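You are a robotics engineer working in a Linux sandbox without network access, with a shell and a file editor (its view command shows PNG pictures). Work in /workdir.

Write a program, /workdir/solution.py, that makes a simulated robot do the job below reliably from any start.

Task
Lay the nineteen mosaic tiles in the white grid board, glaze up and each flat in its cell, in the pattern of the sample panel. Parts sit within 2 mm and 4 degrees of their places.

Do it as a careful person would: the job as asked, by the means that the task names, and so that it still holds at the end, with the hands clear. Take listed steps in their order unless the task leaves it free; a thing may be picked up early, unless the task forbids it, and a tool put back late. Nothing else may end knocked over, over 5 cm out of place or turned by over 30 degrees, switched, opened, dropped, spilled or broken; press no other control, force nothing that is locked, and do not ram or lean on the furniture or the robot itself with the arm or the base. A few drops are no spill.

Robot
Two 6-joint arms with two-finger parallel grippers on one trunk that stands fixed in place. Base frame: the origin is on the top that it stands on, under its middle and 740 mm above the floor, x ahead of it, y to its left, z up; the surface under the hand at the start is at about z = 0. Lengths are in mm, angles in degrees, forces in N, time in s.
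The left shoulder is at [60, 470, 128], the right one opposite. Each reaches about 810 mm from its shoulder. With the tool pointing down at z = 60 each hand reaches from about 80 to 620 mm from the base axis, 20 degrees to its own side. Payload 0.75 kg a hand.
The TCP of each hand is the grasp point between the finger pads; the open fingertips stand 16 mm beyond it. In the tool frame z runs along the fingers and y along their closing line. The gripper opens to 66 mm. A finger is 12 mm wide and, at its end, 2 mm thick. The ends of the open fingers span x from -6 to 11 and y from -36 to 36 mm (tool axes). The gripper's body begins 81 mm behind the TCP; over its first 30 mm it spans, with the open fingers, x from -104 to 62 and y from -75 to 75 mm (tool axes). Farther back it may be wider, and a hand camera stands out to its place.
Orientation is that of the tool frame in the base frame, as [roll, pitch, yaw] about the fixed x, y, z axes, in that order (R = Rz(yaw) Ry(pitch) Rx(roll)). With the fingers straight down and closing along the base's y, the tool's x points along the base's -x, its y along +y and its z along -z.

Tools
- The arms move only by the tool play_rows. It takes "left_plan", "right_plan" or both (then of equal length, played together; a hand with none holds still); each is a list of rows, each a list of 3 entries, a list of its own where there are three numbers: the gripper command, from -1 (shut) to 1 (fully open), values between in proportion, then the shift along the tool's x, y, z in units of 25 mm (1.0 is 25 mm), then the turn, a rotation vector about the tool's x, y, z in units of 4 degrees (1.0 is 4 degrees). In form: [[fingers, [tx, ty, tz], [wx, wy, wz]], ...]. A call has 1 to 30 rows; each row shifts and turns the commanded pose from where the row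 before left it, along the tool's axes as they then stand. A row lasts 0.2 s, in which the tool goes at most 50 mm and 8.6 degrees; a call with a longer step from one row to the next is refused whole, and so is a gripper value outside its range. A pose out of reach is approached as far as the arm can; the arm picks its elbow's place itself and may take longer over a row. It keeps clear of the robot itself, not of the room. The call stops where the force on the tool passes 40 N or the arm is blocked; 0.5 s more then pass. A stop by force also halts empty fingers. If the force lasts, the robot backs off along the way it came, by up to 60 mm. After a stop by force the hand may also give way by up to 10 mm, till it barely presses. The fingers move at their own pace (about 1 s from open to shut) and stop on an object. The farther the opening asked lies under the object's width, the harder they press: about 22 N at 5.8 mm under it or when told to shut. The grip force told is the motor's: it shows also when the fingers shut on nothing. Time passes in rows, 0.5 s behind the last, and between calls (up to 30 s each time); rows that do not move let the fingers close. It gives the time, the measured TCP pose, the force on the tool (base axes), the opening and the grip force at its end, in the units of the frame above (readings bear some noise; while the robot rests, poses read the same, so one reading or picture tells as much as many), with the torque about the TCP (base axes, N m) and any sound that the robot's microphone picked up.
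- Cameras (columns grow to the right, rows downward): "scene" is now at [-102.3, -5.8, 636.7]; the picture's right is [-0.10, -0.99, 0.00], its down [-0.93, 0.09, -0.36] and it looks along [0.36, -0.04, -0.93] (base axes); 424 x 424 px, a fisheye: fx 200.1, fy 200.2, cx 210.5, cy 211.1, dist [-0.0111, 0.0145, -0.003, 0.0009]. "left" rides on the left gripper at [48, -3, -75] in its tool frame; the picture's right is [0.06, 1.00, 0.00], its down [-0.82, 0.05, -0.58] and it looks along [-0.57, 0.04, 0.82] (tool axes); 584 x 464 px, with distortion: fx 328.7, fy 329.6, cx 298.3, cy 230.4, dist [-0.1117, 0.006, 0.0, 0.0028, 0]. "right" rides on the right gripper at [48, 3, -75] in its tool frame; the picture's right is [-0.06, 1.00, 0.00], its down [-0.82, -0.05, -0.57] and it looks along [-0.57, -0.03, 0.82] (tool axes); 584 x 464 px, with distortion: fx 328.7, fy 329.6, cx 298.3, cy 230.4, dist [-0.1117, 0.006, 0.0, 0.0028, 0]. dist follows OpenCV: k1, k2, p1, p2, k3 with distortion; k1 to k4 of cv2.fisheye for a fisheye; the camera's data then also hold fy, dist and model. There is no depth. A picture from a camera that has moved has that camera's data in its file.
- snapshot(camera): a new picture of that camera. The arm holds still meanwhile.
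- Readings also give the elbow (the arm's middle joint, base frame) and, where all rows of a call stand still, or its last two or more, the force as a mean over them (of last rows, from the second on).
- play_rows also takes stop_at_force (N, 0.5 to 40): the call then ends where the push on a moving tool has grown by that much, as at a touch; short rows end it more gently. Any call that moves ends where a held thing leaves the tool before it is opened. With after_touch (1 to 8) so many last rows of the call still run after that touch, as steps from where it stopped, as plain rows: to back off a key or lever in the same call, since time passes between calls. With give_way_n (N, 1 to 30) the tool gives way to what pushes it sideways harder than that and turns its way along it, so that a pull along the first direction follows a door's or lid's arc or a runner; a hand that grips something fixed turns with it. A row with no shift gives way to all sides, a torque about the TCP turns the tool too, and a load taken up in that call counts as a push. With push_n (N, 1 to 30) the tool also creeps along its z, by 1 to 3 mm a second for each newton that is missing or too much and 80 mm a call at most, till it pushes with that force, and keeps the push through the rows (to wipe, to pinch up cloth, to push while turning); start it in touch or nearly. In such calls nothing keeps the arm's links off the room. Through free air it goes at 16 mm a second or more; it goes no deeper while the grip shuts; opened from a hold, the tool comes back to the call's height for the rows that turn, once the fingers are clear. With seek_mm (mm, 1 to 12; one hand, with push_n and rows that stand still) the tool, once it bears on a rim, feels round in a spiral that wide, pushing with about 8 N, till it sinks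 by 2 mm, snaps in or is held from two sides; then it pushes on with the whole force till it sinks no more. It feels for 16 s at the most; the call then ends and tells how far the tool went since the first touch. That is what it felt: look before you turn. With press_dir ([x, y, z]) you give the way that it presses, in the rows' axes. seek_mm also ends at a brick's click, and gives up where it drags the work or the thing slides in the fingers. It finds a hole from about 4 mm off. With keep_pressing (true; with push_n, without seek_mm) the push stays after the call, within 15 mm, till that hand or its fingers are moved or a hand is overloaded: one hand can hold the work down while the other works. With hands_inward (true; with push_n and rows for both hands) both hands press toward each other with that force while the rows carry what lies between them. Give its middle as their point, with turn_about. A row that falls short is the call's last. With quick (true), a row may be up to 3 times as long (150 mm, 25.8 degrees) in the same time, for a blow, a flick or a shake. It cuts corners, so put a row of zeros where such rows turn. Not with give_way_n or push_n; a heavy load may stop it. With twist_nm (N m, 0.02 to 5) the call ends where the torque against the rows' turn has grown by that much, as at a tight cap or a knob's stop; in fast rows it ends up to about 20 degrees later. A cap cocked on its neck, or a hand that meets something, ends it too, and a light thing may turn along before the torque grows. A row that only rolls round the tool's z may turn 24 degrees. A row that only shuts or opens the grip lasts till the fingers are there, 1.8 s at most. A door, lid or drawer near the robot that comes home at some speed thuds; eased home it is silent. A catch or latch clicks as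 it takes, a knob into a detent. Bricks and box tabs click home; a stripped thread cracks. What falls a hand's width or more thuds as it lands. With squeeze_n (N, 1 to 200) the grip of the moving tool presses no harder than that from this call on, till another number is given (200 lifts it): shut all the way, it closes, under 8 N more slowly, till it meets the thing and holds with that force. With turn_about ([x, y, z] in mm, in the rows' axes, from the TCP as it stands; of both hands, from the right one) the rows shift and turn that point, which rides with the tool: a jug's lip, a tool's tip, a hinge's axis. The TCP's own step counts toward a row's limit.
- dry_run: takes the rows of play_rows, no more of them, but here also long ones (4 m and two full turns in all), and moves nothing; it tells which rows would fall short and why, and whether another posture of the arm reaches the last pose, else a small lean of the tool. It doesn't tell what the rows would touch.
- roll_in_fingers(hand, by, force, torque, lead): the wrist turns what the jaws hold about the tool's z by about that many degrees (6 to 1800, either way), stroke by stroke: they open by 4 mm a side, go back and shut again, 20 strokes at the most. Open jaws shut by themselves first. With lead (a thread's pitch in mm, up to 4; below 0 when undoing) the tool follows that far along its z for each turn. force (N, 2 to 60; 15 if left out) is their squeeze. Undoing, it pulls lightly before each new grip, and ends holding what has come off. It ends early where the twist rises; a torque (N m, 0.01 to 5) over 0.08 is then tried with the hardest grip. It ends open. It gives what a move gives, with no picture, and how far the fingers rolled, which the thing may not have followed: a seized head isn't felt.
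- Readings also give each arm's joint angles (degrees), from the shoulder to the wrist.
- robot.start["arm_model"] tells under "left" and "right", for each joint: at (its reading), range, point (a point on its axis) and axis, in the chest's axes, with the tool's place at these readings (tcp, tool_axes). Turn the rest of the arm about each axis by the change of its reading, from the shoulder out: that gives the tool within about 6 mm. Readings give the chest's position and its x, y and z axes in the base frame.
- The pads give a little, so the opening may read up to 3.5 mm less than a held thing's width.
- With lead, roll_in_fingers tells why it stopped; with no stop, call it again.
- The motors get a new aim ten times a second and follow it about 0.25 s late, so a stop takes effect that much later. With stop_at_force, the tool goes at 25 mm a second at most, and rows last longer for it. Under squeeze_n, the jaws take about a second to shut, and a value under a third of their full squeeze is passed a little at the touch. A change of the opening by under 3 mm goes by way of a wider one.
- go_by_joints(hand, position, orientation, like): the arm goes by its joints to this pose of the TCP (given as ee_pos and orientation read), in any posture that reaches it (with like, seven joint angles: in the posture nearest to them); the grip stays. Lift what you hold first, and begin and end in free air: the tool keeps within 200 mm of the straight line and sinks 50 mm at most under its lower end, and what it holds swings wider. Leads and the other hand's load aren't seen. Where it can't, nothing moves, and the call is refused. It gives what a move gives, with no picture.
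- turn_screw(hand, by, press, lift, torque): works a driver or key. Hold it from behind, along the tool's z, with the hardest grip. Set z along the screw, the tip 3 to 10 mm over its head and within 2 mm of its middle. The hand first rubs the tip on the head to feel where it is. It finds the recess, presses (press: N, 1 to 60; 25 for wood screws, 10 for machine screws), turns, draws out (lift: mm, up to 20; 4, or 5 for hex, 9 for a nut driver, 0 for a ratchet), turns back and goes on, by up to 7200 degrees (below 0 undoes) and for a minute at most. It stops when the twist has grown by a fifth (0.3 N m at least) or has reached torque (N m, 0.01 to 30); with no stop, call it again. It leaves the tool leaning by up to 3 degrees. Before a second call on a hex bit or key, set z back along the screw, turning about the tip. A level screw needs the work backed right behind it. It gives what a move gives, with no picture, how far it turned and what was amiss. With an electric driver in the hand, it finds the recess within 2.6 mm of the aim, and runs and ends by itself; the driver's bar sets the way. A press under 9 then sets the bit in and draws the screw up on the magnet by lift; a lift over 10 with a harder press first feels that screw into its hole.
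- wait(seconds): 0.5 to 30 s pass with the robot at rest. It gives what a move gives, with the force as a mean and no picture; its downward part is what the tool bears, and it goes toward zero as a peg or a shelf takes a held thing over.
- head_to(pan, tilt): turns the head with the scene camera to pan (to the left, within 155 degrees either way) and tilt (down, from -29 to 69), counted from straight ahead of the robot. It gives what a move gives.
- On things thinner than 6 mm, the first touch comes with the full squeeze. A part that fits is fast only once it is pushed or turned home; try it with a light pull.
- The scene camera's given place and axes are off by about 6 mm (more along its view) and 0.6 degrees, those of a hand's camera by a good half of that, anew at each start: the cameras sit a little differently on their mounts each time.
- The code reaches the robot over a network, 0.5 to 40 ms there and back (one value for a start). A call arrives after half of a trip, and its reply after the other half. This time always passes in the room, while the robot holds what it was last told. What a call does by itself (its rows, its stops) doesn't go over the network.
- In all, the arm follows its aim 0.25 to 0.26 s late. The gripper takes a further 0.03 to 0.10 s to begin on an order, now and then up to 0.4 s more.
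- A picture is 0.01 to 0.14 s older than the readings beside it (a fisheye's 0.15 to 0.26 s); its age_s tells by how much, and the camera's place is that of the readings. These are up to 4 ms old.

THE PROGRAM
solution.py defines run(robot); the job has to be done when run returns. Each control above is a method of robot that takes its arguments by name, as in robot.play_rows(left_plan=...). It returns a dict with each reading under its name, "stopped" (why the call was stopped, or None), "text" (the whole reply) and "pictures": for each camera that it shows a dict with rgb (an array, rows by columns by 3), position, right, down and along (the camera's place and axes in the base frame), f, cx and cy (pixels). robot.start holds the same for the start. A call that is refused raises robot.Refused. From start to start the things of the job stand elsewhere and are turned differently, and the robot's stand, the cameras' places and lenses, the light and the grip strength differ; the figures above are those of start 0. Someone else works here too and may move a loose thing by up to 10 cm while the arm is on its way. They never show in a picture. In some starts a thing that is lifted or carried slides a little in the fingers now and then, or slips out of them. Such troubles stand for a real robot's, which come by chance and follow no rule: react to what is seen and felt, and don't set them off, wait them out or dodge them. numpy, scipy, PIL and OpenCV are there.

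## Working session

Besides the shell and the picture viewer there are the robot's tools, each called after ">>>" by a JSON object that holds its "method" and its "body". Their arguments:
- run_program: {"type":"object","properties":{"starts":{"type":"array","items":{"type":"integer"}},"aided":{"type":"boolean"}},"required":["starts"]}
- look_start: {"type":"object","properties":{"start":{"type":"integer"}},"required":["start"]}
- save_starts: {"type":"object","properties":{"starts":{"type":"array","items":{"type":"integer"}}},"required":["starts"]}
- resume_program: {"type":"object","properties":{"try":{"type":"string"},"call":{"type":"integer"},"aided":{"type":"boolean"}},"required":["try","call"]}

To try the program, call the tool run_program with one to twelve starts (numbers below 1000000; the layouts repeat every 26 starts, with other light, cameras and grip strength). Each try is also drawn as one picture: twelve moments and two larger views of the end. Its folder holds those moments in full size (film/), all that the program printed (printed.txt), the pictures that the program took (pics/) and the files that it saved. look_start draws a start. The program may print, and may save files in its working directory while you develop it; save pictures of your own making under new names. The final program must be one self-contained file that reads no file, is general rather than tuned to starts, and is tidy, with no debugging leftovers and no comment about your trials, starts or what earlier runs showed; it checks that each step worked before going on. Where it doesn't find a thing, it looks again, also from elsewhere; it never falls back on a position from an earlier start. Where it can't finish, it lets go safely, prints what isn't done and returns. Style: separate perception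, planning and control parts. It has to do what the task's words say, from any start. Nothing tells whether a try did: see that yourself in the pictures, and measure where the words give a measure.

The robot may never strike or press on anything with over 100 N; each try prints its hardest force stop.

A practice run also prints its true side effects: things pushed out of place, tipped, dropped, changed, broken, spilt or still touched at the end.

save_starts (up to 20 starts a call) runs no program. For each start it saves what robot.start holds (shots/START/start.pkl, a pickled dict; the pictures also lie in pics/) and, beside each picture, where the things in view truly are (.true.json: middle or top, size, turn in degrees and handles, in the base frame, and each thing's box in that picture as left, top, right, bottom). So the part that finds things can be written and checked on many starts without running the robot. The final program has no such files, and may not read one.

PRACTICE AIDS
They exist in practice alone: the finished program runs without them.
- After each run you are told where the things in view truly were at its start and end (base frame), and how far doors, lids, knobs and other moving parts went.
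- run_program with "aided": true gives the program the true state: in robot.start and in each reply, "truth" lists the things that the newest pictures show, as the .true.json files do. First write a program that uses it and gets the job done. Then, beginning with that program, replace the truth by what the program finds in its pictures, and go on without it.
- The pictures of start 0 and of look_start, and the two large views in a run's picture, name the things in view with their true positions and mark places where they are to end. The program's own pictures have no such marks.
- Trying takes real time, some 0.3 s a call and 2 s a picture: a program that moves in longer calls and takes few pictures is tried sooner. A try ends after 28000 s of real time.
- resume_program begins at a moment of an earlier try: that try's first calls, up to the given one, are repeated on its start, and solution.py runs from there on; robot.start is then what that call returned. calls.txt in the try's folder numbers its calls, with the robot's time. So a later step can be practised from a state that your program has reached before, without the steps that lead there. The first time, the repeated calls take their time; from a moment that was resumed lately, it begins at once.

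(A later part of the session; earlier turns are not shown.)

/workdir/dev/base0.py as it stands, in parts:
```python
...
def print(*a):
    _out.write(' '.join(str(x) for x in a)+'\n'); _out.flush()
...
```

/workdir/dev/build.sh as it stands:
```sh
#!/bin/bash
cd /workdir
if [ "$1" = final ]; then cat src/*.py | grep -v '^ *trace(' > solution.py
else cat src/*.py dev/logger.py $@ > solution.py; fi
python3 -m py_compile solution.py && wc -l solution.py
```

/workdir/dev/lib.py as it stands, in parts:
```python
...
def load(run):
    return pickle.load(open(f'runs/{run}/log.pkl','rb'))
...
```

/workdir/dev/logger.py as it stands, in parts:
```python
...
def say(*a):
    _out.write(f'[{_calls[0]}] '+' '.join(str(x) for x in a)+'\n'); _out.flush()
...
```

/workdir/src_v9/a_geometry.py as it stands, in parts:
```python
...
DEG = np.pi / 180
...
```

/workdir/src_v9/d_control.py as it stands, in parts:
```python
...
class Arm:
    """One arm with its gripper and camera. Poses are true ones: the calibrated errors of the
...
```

>>> {"method": "run_program", "body": {"starts": [125,126,127,128,129,130,131,132,133,134,135,136]}}

```text
start 125: the program ran to its end; ended at 984 s after 643 calls; force stops 0; side effects: none; picture: runs/033_start125/film.png
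truly, at the start (base frame, mm): grid board middle [322.0, 20.0, 10.0], turned -86.0 degrees; mosaic tile middle [296.0, -418.0, 20.0], turned -12.0 degrees; mosaic tile middle [309.0, 464.0, 20.0], turned 138.0 degrees; mosaic tile middle [482.0, 528.0, 5.0], turned 49.0 degrees; mosaic tile middle [366.0, -223.0, 20.0], turned 170.0 degrees; mosaic tile middle [186.0, 289.0, 5.0], turned 66.0 degrees; mosaic tile middle [569.0, 212.0, 5.0], turned -77.0 degrees; mosaic tile middle [269.0, -267.0, 5.0], turned 129.0 degrees; mosaic tile middle [538.0, -291.0, 20.0], turned 22.0 degrees; mosaic tile middle [429.0, 441.0, 20.0], turned -44.0 degrees; mosaic tile middle [436.0, -245.0, 20.0], turned 165.0 degrees; mosaic tile middle [461.0, 247.0, 20.0], turned -53.0 degrees; mosaic tile middle [434.0, -367.0, 20.0], turned -77.0 degrees; mosaic tile middle [575.0, -511.0, 20.0], turned -80.0 degrees; mosaic tile middle [436.0, -545.0, 5.0], turned 36.0 degrees; mosaic tile middle [216.0, 473.0, 5.0], turned 15.0 degrees
truly, at the end (base frame, mm): grid board middle [322.0, 20.0, 10.0], turned -86.0 degrees; mosaic tile middle [231.0, -41.0, 21.0], turned 33.0 degrees; mosaic tile middle [365.0, 106.0, 21.0], turned -26.0 degrees; mosaic tile middle [316.0, 130.0, 21.0], turned 153.0 degrees; mosaic tile middle [418.0, 26.0, 21.0], turned 154.0 degrees; mosaic tile middle [368.0, 51.0, 21.0], turned 33.0 degrees; mosaic tile middle [372.0, -5.0, 21.0], turned 34.0 degrees; mosaic tile middle [227.0, 14.0, 21.0], turned 154.0 degrees; mosaic tile middle [224.0, 69.0, 21.0], turned -147.0 degrees; mosaic tile middle [319.0, 76.0, 21.0], turned -26.0 degrees; mosaic tile middle [323.0, 20.0, 21.0], turned -147.0 degrees; mosaic tile middle [273.0, 45.0, 21.0], turned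 154.0 degrees; mosaic tile middle [422.0, -30.0, 21.0], turned -146.0 degrees; mosaic tile middle [280.0, -65.0, 21.0], turned 34.0 degrees; mosaic tile middle [325.0, -34.0, 21.0], turned -26.0 degrees; mosaic tile middle [276.0, -11.0, 21.0], turned -27.0 degrees
All 19 tiles lie flat in their cells.

start 126: the program ran to its end; ended at 1025 s after 638 calls; force stops 0; side effects: none; picture: runs/033_start126/film.png
truly, at the start (base frame, mm): grid board middle [292.0, -10.0, 10.0], turned -176.0 degrees; mosaic tile middle [206.0, -404.0, 5.0], turned 53.0 degrees; mosaic tile middle [524.0, 223.0, 13.0], turned 13.0 degrees; mosaic tile middle [358.0, 502.0, 5.0], turned 179.0 degrees; mosaic tile middle [185.0, -302.0, 5.0], turned 106.0 degrees; mosaic tile middle [450.0, 429.0, 20.0], turned -69.0 degrees; mosaic tile middle [185.0, 371.0, 5.0], turned -142.0 degrees; mosaic tile middle [558.0, -367.0, 20.0], turned 71.0 degrees; mosaic tile middle [334.0, -413.0, 20.0], turned 67.0 degrees; mosaic tile middle [365.0, 300.0, 20.0], turned -70.0 degrees; mosaic tile middle [581.0, -218.0, 20.0], turned 172.0 degrees; mosaic tile middle [251.0, 196.0, 20.0], turned 79.0 degrees; mosaic tile middle [258.0, -222.0, 20.0], turned -75.0 degrees; mosaic tile middle [340.0, -513.0, 5.0], turned 81.0 degrees; mosaic tile middle [434.0, -339.0, 20.0], turned 133.0 degrees; mosaic tile middle [549.0, 398.0, 5.0], turned -79.0 degrees
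truly, at the end (base frame, mm): grid board middle [292.0, -10.0, 10.0], turned -176.0 degrees; mosaic tile middle [243.0, -110.0, 21.0], turned 4.0 degrees; mosaic tile middle [299.0, -106.0, 21.0], turned 64.0 degrees; mosaic tile middle [341.0, 89.0, 21.0], turned -116.0 degrees; mosaic tile middle [372.0, 43.0, 21.0], turned -56.0 degrees; mosaic tile middle [316.0, 39.0, 21.0], turned -117.0 degrees; mosaic tile middle [268.0, -60.0, 21.0], turned -56.0 degrees; mosaic tile middle [377.0, -52.0, 21.0], turned -116.0 degrees; mosaic tile middle [402.0, -2.0, 21.0], turned 64.0 degrees; mosaic tile middle [347.0, -7.0, 21.0], turned 4.0 degrees; mosaic tile middle [292.0, -10.0, 21.0], turned -55.0 degrees; mosaic tile middle [237.0, -13.0, 21.0], turned 124.0 degrees; mosaic tile middle [354.0, -101.0, 21.0], turned -116.0 degrees; mosaic tile middle [213.0, -64.0, 21.0], turned 124.0 degrees; mosaic tile middle [323.0, -55.0, 21.0], turned 64.0 degrees; mosaic tile middle [261.0, 36.0, 21.0], turned -116.0 degrees
All 19 tiles lie flat in their cells.

start 127: the program ran to its end; ended at 1002 s after 638 calls; force stops 0; side effects: none; picture: runs/033_start127/film.png
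truly, at the start (base frame, mm): grid board middle [317.0, 60.0, 10.0], turned -85.0 degrees; mosaic tile middle [289.0, -352.0, 20.0], turned -71.0 degrees; mosaic tile middle [570.0, 426.0, 20.0], turned -119.0 degrees; mosaic tile middle [604.0, 299.0, 18.0], turned 126.0 degrees; mosaic tile middle [491.0, -307.0, 20.0], turned 160.0 degrees; mosaic tile middle [187.0, 372.0, 5.0], turned -177.0 degrees; mosaic tile middle [368.0, 308.0, 20.0], turned 103.0 degrees; mosaic tile middle [385.0, -302.0, 20.0], turned -152.0 degrees; mosaic tile middle [192.0, -374.0, 5.0], turned -136.0 degrees; mosaic tile middle [480.0, 388.0, 20.0], turned 13.0 degrees; mosaic tile middle [623.0, -212.0, 5.0], turned -74.0 degrees; mosaic tile middle [332.0, 526.0, 17.0], turned -24.0 degrees; mosaic tile middle [378.0, -182.0, 20.0], turned -171.0 degrees; mosaic tile middle [455.0, -448.0, 5.0], turned -61.0 degrees; mosaic tile middle [358.0, -460.0, 5.0], turned -35.0 degrees; mosaic tile middle [512.0, 566.0, 5.0], turned 133.0 degrees
truly, at the end (base frame, mm): grid board middle [317.0, 60.0, 10.0], turned -85.0 degrees; mosaic tile middle [226.0, -3.0, 21.0], turned -86.0 degrees; mosaic tile middle [263.0, 138.0, 21.0], turned -146.0 degrees; mosaic tile middle [408.0, 123.0, 21.0], turned 155.0 degrees; mosaic tile middle [371.0, -19.0, 21.0], turned -86.0 degrees; mosaic tile middle [271.0, 29.0, 21.0], turned 155.0 degrees; mosaic tile middle [267.0, 84.0, 21.0], turned 35.0 degrees; mosaic tile middle [222.0, 52.0, 21.0], turned 154.0 degrees; mosaic tile middle [325.0, -51.0, 21.0], turned -145.0 degrees; mosaic tile middle [362.0, 92.0, 21.0], turned -145.0 degrees; mosaic tile middle [317.0, 60.0, 21.0], turned -25.0 degrees; mosaic tile middle [366.0, 36.0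, 21.0], turned 34.0 degrees; mosaic tile middle [217.0, 107.0, 21.0], turned 94.0 degrees; mosaic tile middle [276.0, -26.0, 21.0], turned -145.0 degrees; mosaic tile middle [321.0, 5.0, 21.0], turned -85.0 degrees; mosaic tile middle [313.0, 115.0, 21.0], turned 96.0 degrees
All 19 tiles lie flat in their cells.

start 128: the program ran to its end; ended at 1154 s after 716 calls; force stops 0; side effects: none; picture: runs/033_start128/film.png
truly, at the start (base frame, mm): grid board middle [345.0, 100.0, 10.0], turned -90.0 degrees; mosaic tile middle [249.0, -310.0, 14.0], turned 42.0 degrees; mosaic tile middle [219.0, 507.0, 14.0], turned -120.0 degrees; mosaic tile middle [421.0, 584.0, 5.0], turned -25.0 degrees; mosaic tile middle [448.0, -168.0, 20.0], turned 68.0 degrees; mosaic tile middle [285.0, 427.0, 20.0], turned -177.0 degrees; mosaic tile middle [559.0, 485.0, 5.0], turned 84.0 degrees; mosaic tile middle [563.0, -128.0, 20.0], turned 41.0 degrees; mosaic tile middle [574.0, -323.0, 20.0], turned 105.0 degrees; mosaic tile middle [188.0, 375.0, 5.0], turned 144.0 degrees; mosaic tile middle [313.0, -220.0, 20.0], turned -105.0 degrees; mosaic tile middle [409.0, 322.0, 20.0], turned 150.0 degrees; mosaic tile middle [193.0, -130.0, 5.0], turned -89.0 degrees; mosaic tile middle [470.0, -322.0, 20.0], turned -122.0 degrees; mosaic tile middle [552.0, -226.0, 20.0], turned 60.0 degrees; mosaic tile middle [325.0, 587.0, 5.0], turned -147.0 degrees
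truly, at the end (base frame, mm): grid board middle [345.0, 100.0, 10.0], turned -90.0 degrees; mosaic tile middle [344.0, -10.0, 21.0], turned -30.0 degrees; mosaic tile middle [441.0, 99.0, 21.0], turned -30.0 degrees; mosaic tile middle [346.0, 211.0, 21.0], turned 29.0 degrees; mosaic tile middle [249.0, 101.0, 21.0], turned 31.0 degrees; mosaic tile middle [393.0, 127.0, 21.0], turned -150.0 degrees; mosaic tile middle [297.0, 129.0, 21.0], turned 150.0 degrees; mosaic tile middle [393.0, 18.0, 21.0], turned 30.0 degrees; mosaic tile middle [249.0, 46.0, 21.0], turned 150.0 degrees; mosaic tile middle [393.0, 73.0, 21.0], turned 90.0 degrees; mosaic tile middle [345.0, 101.0, 21.0], turned 30.0 degrees; mosaic tile middle [297.0, 74.0, 21.0], turned 30.0 degrees; mosaic tile middle [441.0, 155.0, 21.0], turned -91.0 degrees; mosaic tile middle [297.0, 18.0, 21.0], turned -30.0 degrees; mosaic tile middle [345.0, 46.0, 21.0], turned 90.0 degrees; mosaic tile middle [346.0, 155.0, 21.0], turned -151.0 degrees
All 19 tiles lie flat in their cells.

start 129: the program ran to its end; ended at 1096 s after 663 calls; force stops 0; side effects: none; picture: runs/033_start129/film.png
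truly, at the start (base frame, mm): grid board middle [344.0, 89.0, 10.0], turned -90.0 degrees; mosaic tile middle [282.0, -458.0, 18.0], turned 172.0 degrees; mosaic tile middle [259.0, 401.0, 20.0], turned 84.0 degrees; mosaic tile middle [453.0, 356.0, 20.0], turned -27.0 degrees; mosaic tile middle [390.0, -166.0, 20.0], turned 128.0 degrees; mosaic tile middle [479.0, 600.0, 5.0], turned -18.0 degrees; mosaic tile middle [183.0, 315.0, 5.0], turned -99.0 degrees; mosaic tile middle [521.0, -215.0, 20.0], turned -76.0 degrees; mosaic tile middle [410.0, -418.0, 18.0], turned -143.0 degrees; mosaic tile middle [193.0, 518.0, 13.0], turned 15.0 degrees; mosaic tile middle [524.0, -130.0, 20.0], turned -125.0 degrees; mosaic tile middle [356.0, 597.0, 5.0], turned 170.0 degrees; mosaic tile middle [218.0, -205.0, 20.0], turned -120.0 degrees; mosaic tile middle [490.0, -333.0, 20.0], turned -88.0 degrees; mosaic tile middle [570.0, -278.0, 20.0], turned -167.0 degrees; mosaic tile middle [365.0, 408.0, 20.0], turned -106.0 degrees
truly, at the end (base frame, mm): grid board middle [344.0, 89.0, 10.0], turned -90.0 degrees; mosaic tile middle [345.0, -22.0, 21.0], turned 30.0 degrees; mosaic tile middle [296.0, 171.0, 21.0], turned 90.0 degrees; mosaic tile middle [440.0, 145.0, 21.0], turned 90.0 degrees; mosaic tile middle [440.0, 90.0, 21.0], turned 30.0 degrees; mosaic tile middle [344.0, 144.0, 21.0], turned 30.0 degrees; mosaic tile middle [392.0, 62.0, 21.0], turned -150.0 degrees; mosaic tile middle [248.0, 88.0, 21.0], turned 30.0 degrees; mosaic tile middle [249.0, 33.0, 21.0], turned -90.0 degrees; mosaic tile middle [344.0, 34.0, 21.0], turned 31.0 degrees; mosaic tile middle [345.0, 89.0, 21.0], turned -150.0 degrees; mosaic tile middle [391.0, 117.0,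 21.0], turned 90.0 degrees; mosaic tile middle [248.0, 143.0, 21.0], turned -150.0 degrees; mosaic tile middle [393.0, 6.0, 21.0], turned 90.0 degrees; mosaic tile middle [297.0, 61.0, 21.0], turned -30.0 degrees; mosaic tile middle [296.0, 117.0, 21.0], turned 90.0 degrees
All 19 tiles lie flat in their cells.

start 130: the program ran to its end; ended at 92 s after 40 calls; force stops 0; side effects: none; picture: runs/033_start130/film.png
truly, at the start (base frame, mm): grid board middle [363.0, 96.0, 10.0], turned -90.0 degrees; mosaic tile middle [450.0, -285.0, 20.0], turned 26.0 degrees; mosaic tile middle [274.0, 511.0, 20.0], turned -168.0 degrees; mosaic tile middle [556.0, 303.0, 5.0], turned -69.0 degrees; mosaic tile middle [554.0, -252.0, 20.0], turned -143.0 degrees; mosaic tile middle [336.0, 413.0, 20.0], turned 125.0 degrees; mosaic tile middle [372.0, 287.0, 20.0], turned -94.0 degrees; mosaic tile middle [290.0, -226.0, 20.0], turned -149.0 degrees; mosaic tile middle [419.0, -381.0, 14.0], turned -134.0 degrees; mosaic tile middle [544.0, -139.0, 20.0], turned -98.0 degrees; mosaic tile middle [191.0, 350.0, 5.0], turned -136.0 degrees; mosaic tile middle [247.0, -123.0, 20.0], turned -176.0 degrees; mosaic tile middle [624.0, -150.0, 5.0], turned -161.0 degrees; mosaic tile middle [193.0, -259.0, 5.0], turned -139.0 degrees; mosaic tile middle [303.0, -403.0, 5.0], turned -36.0 degrees; mosaic tile middle [457.0, 418.0, 20.0], turned -97.0 degrees
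truly, at the end (base frame, mm): grid board middle [363.0, 96.0, 10.0], turned -90.0 degrees; mosaic tile middle [450.0, -285.0, 20.0], turned 26.0 degrees; mosaic tile middle [274.0, 511.0, 20.0], turned -168.0 degrees; mosaic tile middle [556.0, 303.0, 5.0], turned -69.0 degrees; mosaic tile middle [554.0, -252.0, 20.0], turned -143.0 degrees; mosaic tile middle [336.0, 413.0, 20.0], turned 125.0 degrees; mosaic tile middle [372.0, 287.0, 20.0], turned -94.0 degrees; mosaic tile middle [290.0, -226.0, 20.0], turned -149.0 degrees; mosaic tile middle [419.0, -381.0, 14.0], turned -134.0 degrees; mosaic tile middle [543.0, 554.0, 5.0], turned 43.0 degrees; mosaic tile middle [544.0, -139.0, 20.0], turned -98.0 degrees; mosaic tile middle [191.0, 350.0, 5.0], turned -136.0 degrees; mosaic tile middle [247.0, -123.0, 20.0], turned -176.0 degrees; mosaic tile middle [624.0, -150.0, 5.0], turned -161.0 degrees; mosaic tile middle [193.0, -259.0, 5.0], turned -139.0 degrees; mosaic tile middle [363.0, 546.0, 20.0], turned 60.0 degrees
Gave up: the left arm was stopped: stopped in row 13 (left hand): the arm was blocked; the commanded pose is now the measured one.
While clearing the hands: the left arm was stopped: out of reach.
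While clearing the hands: the left arm was stopped: out of reach.
While clearing the hands: the left arm was stopped: stopped in row 13 (left hand): the arm was blocked; the commanded pose is now the measured one.
Not done: 19 tiles aren't laid, 0 aren't checked.

start 131: the program ran to its end; ended at 880 s after 538 calls; force stops 0; side effects: ms tile12 is still touched; picture: runs/033_start131/film.png
truly, at the start (base frame, mm): grid board middle [313.0, 93.0, 10.0], turned -90.0 degrees; mosaic tile middle [455.0, -371.0, 14.0], turned 79.0 degrees; mosaic tile middle [275.0, 569.0, 15.0], turned -116.0 degrees; mosaic tile middle [485.0, 435.0, 5.0], turned -10.0 degrees; mosaic tile middle [189.0, -108.0, 20.0], turned 76.0 degrees; mosaic tile middle [259.0, 410.0, 20.0], turned -121.0 degrees; mosaic tile middle [385.0, 297.0, 20.0], turned 28.0 degrees; mosaic tile middle [286.0, -407.0, 5.0], turned -95.0 degrees; mosaic tile middle [271.0, -131.0, 20.0], turned 16.0 degrees; mosaic tile middle [489.0, 350.0, 5.0], turned -114.0 degrees; mosaic tile middle [541.0, -250.0, 20.0], turned 143.0 degrees; mosaic tile middle [150.0, 336.0, 5.0], turned -47.0 degrees; mosaic tile middle [142.0, -293.0, 5.0], turned 86.0 degrees; mosaic tile middle [561.0, -114.0, 14.0], turned -171.0 degrees; mosaic tile middle [414.0, -260.0, 20.0], turned -153.0 degrees; mosaic tile middle [181.0, 577.0, 13.0], turned 77.0 degrees
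truly, at the end (base frame, mm): grid board middle [313.0, 93.0, 10.0], turned -90.0 degrees; mosaic tile middle [455.0, -371.0, 14.0], turned 79.0 degrees; mosaic tile middle [265.0, 175.0, 21.0], turned -30.0 degrees; mosaic tile middle [409.0, 148.0, 21.0], turned -90.0 degrees; mosaic tile middle [409.0, 92.0, 21.0], turned -30.0 degrees; mosaic tile middle [313.0, 148.0, 21.0], turned -150.0 degrees; mosaic tile middle [265.0, 120.0, 21.0], turned -30.0 degrees; mosaic tile middle [217.0, 92.0, 21.0], turned 90.0 degrees; mosaic tile middle [409.0, 38.0, 21.0], turned 30.0 degrees; mosaic tile middle [361.0, 121.0, 21.0], turned 150.0 degrees; mosaic tile middle [313.0, 93.0, 21.0], turned -90.0 degrees; mosaic tile middle [265.0, 66.0, 21.0], turned -90.0 degrees; mosaic tile middle [217.0, 38.0, 21.0], turned 150.0 degrees; mosaic tile middle [561.0, -115.0, 62.0], turned -171.0 degrees; mosaic tile middle [361.0, 65.0, 21.0], turned 150.0 degrees; mosaic tile middle [313.0, 37.0, 21.0], turned 29.0 degrees
Gave up: no clear way for the right arm.
While clearing the hands: no clear way for the right arm.
While clearing the hands: no clear way for the right arm.
While clearing the hands: no clear way for the right arm.
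Not done: 2 tiles aren't laid, 0 aren't checked.

start 132: the program ran to its end; ended at 1033 s after 645 calls; force stops 0; side effects: none; picture: runs/033_start132/film.png
truly, at the start (base frame, mm): grid board middle [319.0, 104.0, 10.0], turned -2.0 degrees; mosaic tile middle [216.0, -299.0, 15.0], turned -122.0 degrees; mosaic tile middle [457.0, 505.0, 20.0], turned -90.0 degrees; mosaic tile middle [521.0, 312.0, 14.0], turned -60.0 degrees; mosaic tile middle [394.0, -135.0, 20.0], turned -54.0 degrees; mosaic tile middle [370.0, 478.0, 20.0], turned 140.0 degrees; mosaic tile middle [283.0, 331.0, 20.0], turned -93.0 degrees; mosaic tile middle [365.0, -234.0, 20.0], turned -147.0 degrees; mosaic tile middle [358.0, -382.0, 5.0], turned 50.0 degrees; mosaic tile middle [283.0, 418.0, 20.0], turned -96.0 degrees; mosaic tile middle [199.0, -134.0, 5.0], turned 112.0 degrees; mosaic tile middle [194.0, 521.0, 5.0], turned 164.0 degrees; mosaic tile middle [549.0, -120.0, 20.0], turned 165.0 degrees; mosaic tile middle [283.0, -115.0, 20.0], turned 84.0 degrees; mosaic tile middle [564.0, -239.0, 20.0], turned -165.0 degrees; mosaic tile middle [405.0, 595.0, 5.0], turned 27.0 degrees
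truly, at the end (base frame, mm): grid board middle [319.0, 104.0, 10.0], turned -2.0 degrees; mosaic tile middle [429.0, 100.0, 21.0], turned 59.0 degrees; mosaic tile middle [322.0, 199.0, 21.0], turned -2.0 degrees; mosaic tile middle [378.0, 198.0, 21.0], turned 118.0 degrees; mosaic tile middle [234.0, 59.0, 21.0], turned -62.0 degrees; mosaic tile middle [293.0, 153.0, 21.0], turned 178.0 degrees; mosaic tile middle [264.0, 105.0, 21.0], turned -62.0 degrees; mosaic tile middle [400.0, 53.0, 21.0], turned 118.0 degrees; mosaic tile middle [208.0, 108.0, 21.0], turned -2.0 degrees; mosaic tile middle [348.0, 151.0, 21.0], turned -62.0 degrees; mosaic tile middle [319.0, 103.0, 21.0], turned 118.0 degrees; mosaic tile middle [345.0, 55.0, 21.0], turned 118.0 degrees; mosaic tile middle [261.0, 10.0, 21.0], turned 179.0 degrees; mosaic tile middle [403.0, 150.0, 21.0], turned 118.0 degrees; mosaic tile middle [290.0, 57.0, 21.0], turned 178.0 degrees; mosaic tile middle [375.0, 103.0, 21.0], turned 118.0 degrees
All 19 tiles lie flat in their cells.

start 133: the program ran to its end; ended at 1020 s after 670 calls; force stops 0; side effects: none; picture: runs/033_start133/film.png
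truly, at the start (base frame, mm): grid board middle [303.0, 81.0, 10.0], turned 91.0 degrees; mosaic tile middle [186.0, -360.0, 19.0], turned -130.0 degrees; mosaic tile middle [465.0, 526.0, 16.0], turned 118.0 degrees; mosaic tile middle [491.0, 329.0, 5.0], turned -157.0 degrees; mosaic tile middle [325.0, -139.0, 20.0], turned -97.0 degrees; mosaic tile middle [272.0, 304.0, 20.0], turned -175.0 degrees; mosaic tile middle [351.0, 498.0, 20.0], turned 168.0 degrees; mosaic tile middle [286.0, -221.0, 20.0], turned 133.0 degrees; mosaic tile middle [397.0, -396.0, 5.0], turned 57.0 degrees; mosaic tile middle [205.0, 426.0, 20.0], turned 27.0 degrees; mosaic tile middle [506.0, -341.0, 20.0], turned 177.0 degrees; mosaic tile middle [282.0, 594.0, 5.0], turned -168.0 degrees; mosaic tile middle [152.0, -149.0, 5.0], turned 27.0 degrees; mosaic tile middle [276.0, -308.0, 20.0], turned 91.0 degrees; mosaic tile middle [445.0, -252.0, 20.0], turned 121.0 degrees; mosaic tile middle [516.0, 416.0, 5.0], turned 18.0 degrees
truly, at the end (base frame, mm): grid board middle [303.0, 81.0, 10.0], turned 91.0 degrees; mosaic tile middle [303.0, -29.0, 21.0], turned -90.0 degrees; mosaic tile middle [254.0, 163.0, 21.0], turned -30.0 degrees; mosaic tile middle [207.0, 25.0, 21.0], turned 31.0 degrees; mosaic tile middle [399.0, 82.0, 21.0], turned 151.0 degrees; mosaic tile middle [351.0, 54.0, 21.0], turned 151.0 degrees; mosaic tile middle [350.0, 109.0, 21.0], turned 89.0 degrees; mosaic tile middle [207.0, 80.0, 21.0], turned 90.0 degrees; mosaic tile middle [399.0, 26.0, 21.0], turned 30.0 degrees; mosaic tile middle [304.0, 26.0, 21.0], turned -29.0 degrees; mosaic tile middle [303.0, 81.0, 21.0], turned -29.0 degrees; mosaic tile middle [303.0, 136.0, 21.0], turned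 -149.0 degrees; mosaic tile middle [398.0, 137.0, 21.0], turned 31.0 degrees; mosaic tile middle [351.0, -2.0, 21.0], turned 91.0 degrees; mosaic tile middle [255.0, 52.0, 21.0], turned 90.0 degrees; mosaic tile middle [254.0, 109.0, 21.0], turned -149.0 degrees
All 19 tiles lie flat in their cells.

start 134: the program ran to its end; ended at 1079 s after 700 calls; force stops 0; side effects: none; picture: runs/033_start134/film.png
truly, at the start (base frame, mm): grid board middle [295.0, 75.0, 10.0], turned 176.0 degrees; mosaic tile middle [253.0, -411.0, 16.0], turned -3.0 degrees; mosaic tile middle [555.0, 420.0, 5.0], turned 171.0 degrees; mosaic tile middle [494.0, 331.0, 20.0], turned 153.0 degrees; mosaic tile middle [446.0, -399.0, 14.0], turned 63.0 degrees; mosaic tile middle [281.0, 329.0, 20.0], turned 80.0 degrees; mosaic tile middle [394.0, 491.0, 20.0], turned -91.0 degrees; mosaic tile middle [278.0, -261.0, 20.0], turned -91.0 degrees; mosaic tile middle [459.0, -298.0, 20.0], turned 69.0 degrees; mosaic tile middle [197.0, 308.0, 5.0], turned -93.0 degrees; mosaic tile middle [488.0, -175.0, 20.0], turned -52.0 degrees; mosaic tile middle [502.0, 594.0, 5.0], turned 174.0 degrees; mosaic tile middle [149.0, -198.0, 20.0], turned 107.0 degrees; mosaic tile middle [353.0, -388.0, 20.0], turned -80.0 degrees; mosaic tile middle [352.0, -253.0, 20.0], turned -168.0 degrees; mosaic tile middle [377.0, 585.0, 5.0], turned -179.0 degrees
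truly, at the end (base frame, mm): grid board middle [295.0, 75.0, 10.0], turned 176.0 degrees; mosaic tile middle [234.0, -17.0, 21.0], turned 55.0 degrees; mosaic tile middle [301.0, 170.0, 21.0], turned -4.0 degrees; mosaic tile middle [246.0, 174.0, 21.0], turned 116.0 degrees; mosaic tile middle [216.0, 128.0, 21.0], turned 176.0 degrees; mosaic tile middle [350.0, 72.0, 21.0], turned 56.0 degrees; mosaic tile middle [239.0, 78.0, 21.0], turned -64.0 degrees; mosaic tile middle [381.0, 117.0, 21.0], turned -124.0 degrees; mosaic tile middle [405.0, 67.0, 21.0], turned -124.0 degrees; mosaic tile middle [264.0, 29.0, 21.0], turned 176.0 degrees; mosaic tile middle [295.0, 74.0, 21.0], turned -124.0 degrees; mosaic tile middle [271.0, 124.0, 21.0], turned -124.0 degrees; mosaic tile middle [184.0, 83.0, 21.0], turned 176.0 degrees; mosaic tile middle [209.0, 33.0, 21.0], turned 56.0 degrees; mosaic tile middle [319.0, 26.0, 21.0], turned -124.0 degrees; mosaic tile middle [325.0, 121.0, 21.0], turned -124.0 degrees
All 19 tiles lie flat in their cells.

start 135: the program ran to its end; ended at 384 s after 142 calls; force stops 0; side effects: none; picture: runs/033_start135/film.png
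truly, at the start (base frame, mm): grid board middle [321.0, 35.0, 10.0], turned -94.0 degrees; mosaic tile middle [284.0, -447.0, 20.0], turned 25.0 degrees; mosaic tile middle [195.0, 503.0, 5.0], turned -121.0 degrees; mosaic tile middle [489.0, 270.0, 20.0], turned 5.0 degrees; mosaic tile middle [300.0, -314.0, 20.0], turned -180.0 degrees; mosaic tile middle [410.0, 322.0, 20.0], turned 4.0 degrees; mosaic tile middle [529.0, 403.0, 5.0], turned -75.0 degrees; mosaic tile middle [390.0, -420.0, 20.0], turned 63.0 degrees; mosaic tile middle [559.0, -367.0, 20.0], turned 93.0 degrees; mosaic tile middle [234.0, 345.0, 20.0], turned -98.0 degrees; mosaic tile middle [607.0, -241.0, 15.0], turned 125.0 degrees; mosaic tile middle [585.0, 310.0, 5.0], turned 93.0 degrees; mosaic tile middle [285.0, -233.0, 20.0], turned -92.0 degrees; mosaic tile middle [533.0, -452.0, 15.0], turned -116.0 degrees; mosaic tile middle [206.0, -279.0, 5.0], turned 160.0 degrees; mosaic tile middle [333.0, 532.0, 5.0], turned -89.0 degrees
truly, at the end (base frame, mm): grid board middle [321.0, 35.0, 10.0], turned -94.0 degrees; mosaic tile middle [284.0, -447.0, 20.0], turned 25.0 degrees; mosaic tile middle [195.0, 503.0, 5.0], turned -121.0 degrees; mosaic tile middle [489.0, 270.0, 20.0], turned 5.0 degrees; mosaic tile middle [300.0, -314.0, 20.0], turned -180.0 degrees; mosaic tile middle [410.0, 322.0, 20.0], turned 4.0 degrees; mosaic tile middle [529.0, 403.0, 5.0], turned -75.0 degrees; mosaic tile middle [390.0, -420.0, 20.0], turned 63.0 degrees; mosaic tile middle [559.0, -367.0, 20.0], turned 93.0 degrees; mosaic tile middle [234.0, 345.0, 20.0], turned -98.0 degrees; mosaic tile middle [607.0, -241.0, 15.0], turned 125.0 degrees; mosaic tile middle [585.0, 310.0, 5.0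], turned 93.0 degrees; mosaic tile middle [285.0, -233.0, 20.0], turned -92.0 degrees; mosaic tile middle [533.0, -452.0, 15.0], turned -116.0 degrees; mosaic tile middle [206.0, -279.0, 5.0], turned 160.0 degrees; mosaic tile middle [333.0, 532.0, 5.0], turned -89.0 degrees
Gave up: the left hand's camera doesn't show the board where it should be.
Not done: 19 tiles aren't laid, 0 aren't checked.

start 136: the program ran to its end; ended at 977 s after 599 calls; force stops 0; side effects: none; picture: runs/033_start136/film.png
truly, at the start (base frame, mm): grid board middle [363.0, 96.0, 10.0], turned -90.0 degrees; mosaic tile middle [283.0, -313.0, 20.0], turned -100.0 degrees; mosaic tile middle [448.0, 584.0, 5.0], turned 89.0 degrees; mosaic tile middle [547.0, 338.0, 5.0], turned -160.0 degrees; mosaic tile middle [370.0, -139.0, 20.0], turned -97.0 degrees; mosaic tile middle [523.0, 526.0, 14.0], turned 0.0 degrees; mosaic tile middle [318.0, 306.0, 20.0], turned 85.0 degrees; mosaic tile middle [198.0, -318.0, 5.0], turned 92.0 degrees; mosaic tile middle [275.0, -111.0, 20.0], turned 45.0 degrees; mosaic tile middle [268.0, 603.0, 5.0], turned 115.0 degrees; mosaic tile middle [509.0, -359.0, 20.0], turned -147.0 degrees; mosaic tile middle [422.0, 296.0, 20.0], turned 28.0 degrees; mosaic tile middle [468.0, -142.0, 20.0], turned -167.0 degrees; mosaic tile middle [311.0, -398.0, 5.0], turned -69.0 degrees; mosaic tile middle [639.0, -163.0, 5.0], turned 55.0 degrees; mosaic tile middle [199.0, 452.0, 5.0], turned -50.0 degrees
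truly, at the end (base frame, mm): grid board middle [363.0, 96.0, 10.0], turned -90.0 degrees; mosaic tile middle [363.0, -14.0, 21.0], turned -30.0 degrees; mosaic tile middle [315.0, 178.0, 21.0], turned 150.0 degrees; mosaic tile middle [267.0, 152.0, 21.0], turned -30.0 degrees; mosaic tile middle [268.0, 97.0, 21.0], turned -150.0 degrees; mosaic tile middle [315.0, 69.0, 21.0], turned 150.0 degrees; mosaic tile middle [315.0, 124.0, 21.0], turned -30.0 degrees; mosaic tile middle [411.0, 14.0, 21.0], turned -29.0 degrees; mosaic tile middle [459.0, 152.0, 21.0], turned 30.0 degrees; mosaic tile middle [363.0, 152.0, 21.0], turned 30.0 degrees; mosaic tile middle [362.0, 96.0, 21.0], turned -30.0 degrees; mosaic tile middle [410.0, 124.0, 21.0], turned -30.0 degrees; mosaic tile middle [268.0, 41.0, 21.0], turned -30.0 degrees; mosaic tile middle [316.0, 14.0, 21.0], turned 90.0 degrees; mosaic tile middle [363.0, 42.0, 21.0], turned 90.0 degrees; mosaic tile middle [411.0, 69.0, 21.0], turned -149.0 degrees
All 19 tiles lie flat in their cells.
```

```bash
cd /workdir && dev/build.sh && tail -22 runs/033_start130/calls.txt | tr '\n' ';'; rm -f v/a.png; python3 - <<'E'
import cv2,glob,numpy as np
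F=sorted(glob.glob('runs/033_start130/film/*.png')); print(F[-4:],cv2.imread(F[0]).shape)
ims=[cv2.resize(cv2.imread(f),(520,390)) for f in (F[0],F[6],F[8],F[9],F[10],F[11])]
cv2.imwrite('v/a.png',np.vstack([np.hstack(ims[:3]),np.hstack(ims[3:])]))
E
```

```text
2208 solution.py
19 52.7 s go_by_joints;20 57.5 s play_rows;21 58.7 s play_rows;22 60.4 s go_by_joints;23 66.3 s play_rows;24 67.4 s play_rows;25 68.5 s go_by_joints;26 72.2 s play_rows;27 73.3 s play_rows;28 74.4 s go_by_joints;29 78.1 s play_rows;30 79.2 s play_rows;31 80.3 s go_by_joints;32 81.1 s play_rows;33 82.2 s play_rows;34 83.2 s go_by_joints;35 84.0 s play_rows;36 85.1 s play_rows;37 86.0 s go_by_joints;38 89.7 s play_rows;39 90.8 s play_rows;40 91.9 s go_by_joints;['runs/033_start130/film/08_72s.png', 'runs/033_start130/film/09_78s.png', 'runs/033_start130/film/10_90s.png', 'runs/033_start130/film/11_92s.png'] (400, 640, 3)
```

View /workdir/v/a.png

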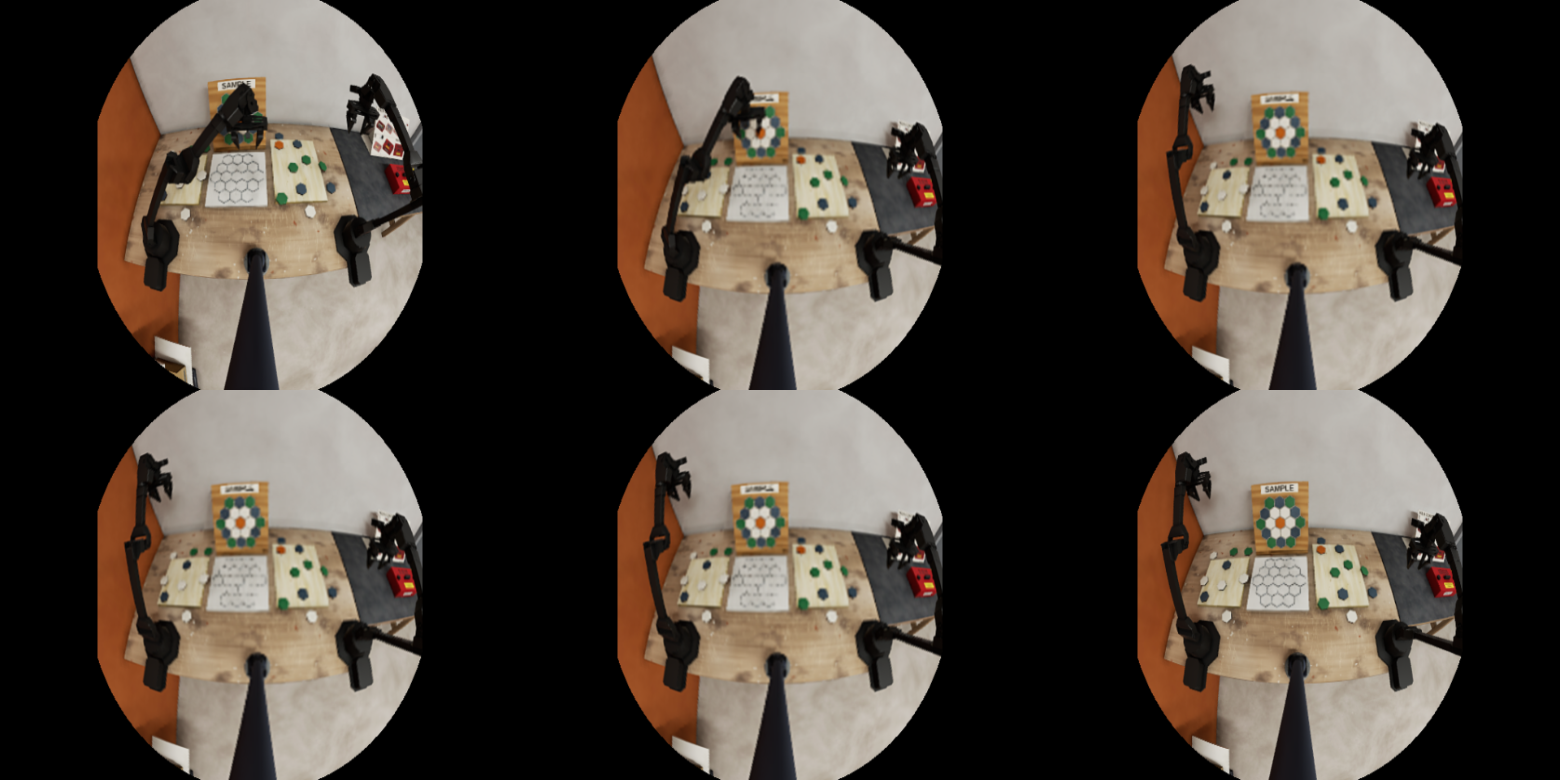

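```bash
cd /workdir && sed -n 60,80p dev/logger.py; grep -n "trace('reply'" -B3 -A3 src/d_control.py; python3 - <<'E'
import glob,pickle,numpy as np
for p in sorted(glob.glob('shots/2*/start.pkl'))[:3]:
    s=pickle.load(open(p,'rb')); print(p,s['left_joint angles'],s['right_joint angles'])
print([ (k,v) for k,v in s['arm_model']['left'].items() if k in('range','at')])
E
cat >> dev/logger.py <<'E'
_take=Arm.take
def _tk(s,r):
    _take(s,r); j=np.array(r[s.side+'_joint angles'])[[0,1,3,4,5,6]]
    if _calls[0]<3 or abs(j-s.q/DEG).max()>5: say('JOINTS',s.side,r[s.side+'_joint angles'],s.q/DEG,s.reading[:3,3])
Arm.take=_tk
E
dev/build.sh
```

```text
def run(robot):
    try: _run(_Robot(robot))
    except Exception: say('CRASH',traceback.format_exc()); raise
    finally: pickle.dump(LOG,open('log.pkl','wb'))
81-        except self.robot.Refused as refusal:
82-            return f"refused ({refusal})"
83-        self.take(reply)
84:        trace('reply', reply)
85-        return reply["stopped"] or ("out of reach" if "out of reach" in reply["text"] else None)
86-
87-    def play(self, aims):
shots/2/start.pkl [63.7, 38.9, 0.0, 33.8, 0.1, 108.1, 63.6] [37.6, -4.3, 0.0, 82.3, -0.1, 102.6, 37.5]
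shots/20/start.pkl [56.3, 45.1, 0.0, 22.4, 0.0, 113.4, 56.2] [37.1, -6.5, 0.0, 81.1, 0.0, 105.9, 37.0]
shots/200/start.pkl [-0.1, -3.9, 0.0, 99.0, -0.1, 85.4, -0.2] [36.7, -6.9, 0.0, 76.5, -0.1, 111.0, 36.6]
[('at', [-0.06, -3.87, 0.0, 99.02, -0.1, 85.42, -0.22]), ('range', [[-175.0, 175.0], [-104.0, 70.0], [0.0, 0.0], [2.0, 178.0], [-175.0, 175.0], [-105.0, 126.0], [-175.0, 175.0]])]
2213 solution.py
```

>>> {"method": "run_program", "body": {"starts": [130,135,131]}}

```text
start 130: the program ran to its end; ended at 1041 s after 620 calls; force stops 0; side effects: none; picture: runs/034_start130/film.png
truly, at the start (base frame, mm): grid board middle [363.0, 96.0, 10.0], turned -90.0 degrees; mosaic tile middle [450.0, -285.0, 20.0], turned 26.0 degrees; mosaic tile middle [274.0, 511.0, 20.0], turned -168.0 degrees; mosaic tile middle [556.0, 303.0, 5.0], turned -69.0 degrees; mosaic tile middle [554.0, -252.0, 20.0], turned -143.0 degrees; mosaic tile middle [336.0, 413.0, 20.0], turned 125.0 degrees; mosaic tile middle [372.0, 287.0, 20.0], turned -94.0 degrees; mosaic tile middle [290.0, -226.0, 20.0], turned -149.0 degrees; mosaic tile middle [419.0, -381.0, 14.0], turned -134.0 degrees; mosaic tile middle [544.0, -139.0, 20.0], turned -98.0 degrees; mosaic tile middle [191.0, 350.0, 5.0], turned -136.0 degrees; mosaic tile middle [247.0, -123.0, 20.0], turned -176.0 degrees; mosaic tile middle [624.0, -150.0, 5.0], turned -161.0 degrees; mosaic tile middle [193.0, -259.0, 5.0], turned -139.0 degrees; mosaic tile middle [303.0, -403.0, 5.0], turned -36.0 degrees; mosaic tile middle [457.0, 418.0, 20.0], turned -97.0 degrees
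truly, at the end (base frame, mm): grid board middle [363.0, 97.0, 10.0], turned -90.0 degrees; mosaic tile middle [267.0, 43.0, 21.0], turned 150.0 degrees; mosaic tile middle [411.0, 179.0, 21.0], turned 150.0 degrees; mosaic tile middle [268.0, 152.0, 21.0], turned 90.0 degrees; mosaic tile middle [267.0, 98.0, 21.0], turned -30.0 degrees; mosaic tile middle [315.0, 125.0, 21.0], turned 149.0 degrees; mosaic tile middle [315.0, 70.0, 21.0], turned 150.0 degrees; mosaic tile middle [459.0, 96.0, 21.0], turned 90.0 degrees; mosaic tile middle [362.0, -13.0, 21.0], turned -31.0 degrees; mosaic tile middle [364.0, 152.0, 21.0], turned 30.0 degrees; mosaic tile middle [362.0, 97.0, 21.0], turned -90.0 degrees; mosaic tile middle [410.0, 70.0, 21.0], turned -150.0 degrees; mosaic tile middle [459.0, 152.0, 21.0], turned 150.0 degrees; mosaic tile middle [315.0, 14.0, 21.0], turned 150.0 degrees; mosaic tile middle [362.0, 42.0, 21.0], turned -31.0 degrees; mosaic tile middle [411.0, 125.0, 21.0], turned 90.0 degrees
All 19 tiles lie flat in their cells.

start 135: the program ran to its end; ended at 377 s after 142 calls; force stops 0; side effects: none; picture: runs/034_start135/film.png
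truly, at the start (base frame, mm): grid board middle [321.0, 35.0, 10.0], turned -94.0 degrees; mosaic tile middle [284.0, -447.0, 20.0], turned 25.0 degrees; mosaic tile middle [195.0, 503.0, 5.0], turned -121.0 degrees; mosaic tile middle [489.0, 270.0, 20.0], turned 5.0 degrees; mosaic tile middle [300.0, -314.0, 20.0], turned -180.0 degrees; mosaic tile middle [410.0, 322.0, 20.0], turned 4.0 degrees; mosaic tile middle [529.0, 403.0, 5.0], turned -75.0 degrees; mosaic tile middle [390.0, -420.0, 20.0], turned 63.0 degrees; mosaic tile middle [559.0, -367.0, 20.0], turned 93.0 degrees; mosaic tile middle [234.0, 345.0, 20.0], turned -98.0 degrees; mosaic tile middle [607.0, -241.0, 15.0], turned 125.0 degrees; mosaic tile middle [585.0, 310.0, 5.0], turned 93.0 degrees; mosaic tile middle [285.0, -233.0, 20.0], turned -92.0 degrees; mosaic tile middle [533.0, -452.0, 15.0], turned -116.0 degrees; mosaic tile middle [206.0, -279.0, 5.0], turned 160.0 degrees; mosaic tile middle [333.0, 532.0, 5.0], turned -89.0 degrees
truly, at the end (base frame, mm): grid board middle [321.0, 35.0, 10.0], turned -94.0 degrees; mosaic tile middle [284.0, -447.0, 20.0], turned 25.0 degrees; mosaic tile middle [195.0, 503.0, 5.0], turned -121.0 degrees; mosaic tile middle [489.0, 270.0, 20.0], turned 5.0 degrees; mosaic tile middle [300.0, -314.0, 20.0], turned -180.0 degrees; mosaic tile middle [410.0, 322.0, 20.0], turned 4.0 degrees; mosaic tile middle [529.0, 403.0, 5.0], turned -75.0 degrees; mosaic tile middle [390.0, -420.0, 20.0], turned 63.0 degrees; mosaic tile middle [559.0, -367.0, 20.0], turned 93.0 degrees; mosaic tile middle [234.0, 345.0, 20.0], turned -98.0 degrees; mosaic tile middle [607.0, -241.0, 15.0], turned 125.0 degrees; mosaic tile middle [585.0, 310.0, 5.0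], turned 93.0 degrees; mosaic tile middle [285.0, -233.0, 20.0], turned -92.0 degrees; mosaic tile middle [533.0, -452.0, 15.0], turned -116.0 degrees; mosaic tile middle [206.0, -279.0, 5.0], turned 160.0 degrees; mosaic tile middle [333.0, 532.0, 5.0], turned -89.0 degrees
Gave up: the left hand's camera doesn't show the board where it should be.
Not done: 19 tiles aren't laid, 0 aren't checked.

start 131: the program ran to its end; ended at 924 s after 566 calls; force stops 0; side effects: ms tile12 is still touched; picture: runs/034_start131/film.png
truly, at the start (base frame, mm): grid board middle [313.0, 93.0, 10.0], turned -90.0 degrees; mosaic tile middle [455.0, -371.0, 14.0], turned 79.0 degrees; mosaic tile middle [275.0, 569.0, 15.0], turned -116.0 degrees; mosaic tile middle [485.0, 435.0, 5.0], turned -10.0 degrees; mosaic tile middle [189.0, -108.0, 20.0], turned 76.0 degrees; mosaic tile middle [259.0, 410.0, 20.0], turned -121.0 degrees; mosaic tile middle [385.0, 297.0, 20.0], turned 28.0 degrees; mosaic tile middle [286.0, -407.0, 5.0], turned -95.0 degrees; mosaic tile middle [271.0, -131.0, 20.0], turned 16.0 degrees; mosaic tile middle [489.0, 350.0, 5.0], turned -114.0 degrees; mosaic tile middle [541.0, -250.0, 20.0], turned 143.0 degrees; mosaic tile middle [150.0, 336.0, 5.0], turned -47.0 degrees; mosaic tile middle [142.0, -293.0, 5.0], turned 86.0 degrees; mosaic tile middle [561.0, -114.0, 14.0], turned -171.0 degrees; mosaic tile middle [414.0, -260.0, 20.0], turned -153.0 degrees; mosaic tile middle [181.0, 577.0, 13.0], turned 77.0 degrees
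truly, at the end (base frame, mm): grid board middle [313.0, 93.0, 10.0], turned -90.0 degrees; mosaic tile middle [455.0, -371.0, 14.0], turned 79.0 degrees; mosaic tile middle [265.0, 176.0, 21.0], turned -30.0 degrees; mosaic tile middle [313.0, 203.0, 21.0], turned -29.0 degrees; mosaic tile middle [409.0, 93.0, 21.0], turned -30.0 degrees; mosaic tile middle [312.0, 148.0, 21.0], turned 150.0 degrees; mosaic tile middle [265.0, 120.0, 21.0], turned -30.0 degrees; mosaic tile middle [360.0, 10.0, 21.0], turned 29.0 degrees; mosaic tile middle [408.0, 37.0, 21.0], turned 30.0 degrees; mosaic tile middle [361.0, 121.0, 21.0], turned 150.0 degrees; mosaic tile middle [313.0, 93.0, 21.0], turned -90.0 degrees; mosaic tile middle [312.0, 38.0, 21.0], turned -29.0 degrees; mosaic tile middle [216.0, 37.0, 21.0], turned 150.0 degrees; mosaic tile middle [560.0, -112.0, 63.0], turned -171.0 degrees; mosaic tile middle [265.0, 65.0, 21.0], turned 150.0 degrees; mosaic tile middle [361.0, 65.0, 21.0], turned -30.0 degrees
Gave up: no clear way for the right arm.
While clearing the hands: no clear way for the right arm.
While clearing the hands: no clear way for the right arm.
While clearing the hands: no clear way for the right arm.
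Not done: 2 tiles aren't laid, 0 aren't checked.
```

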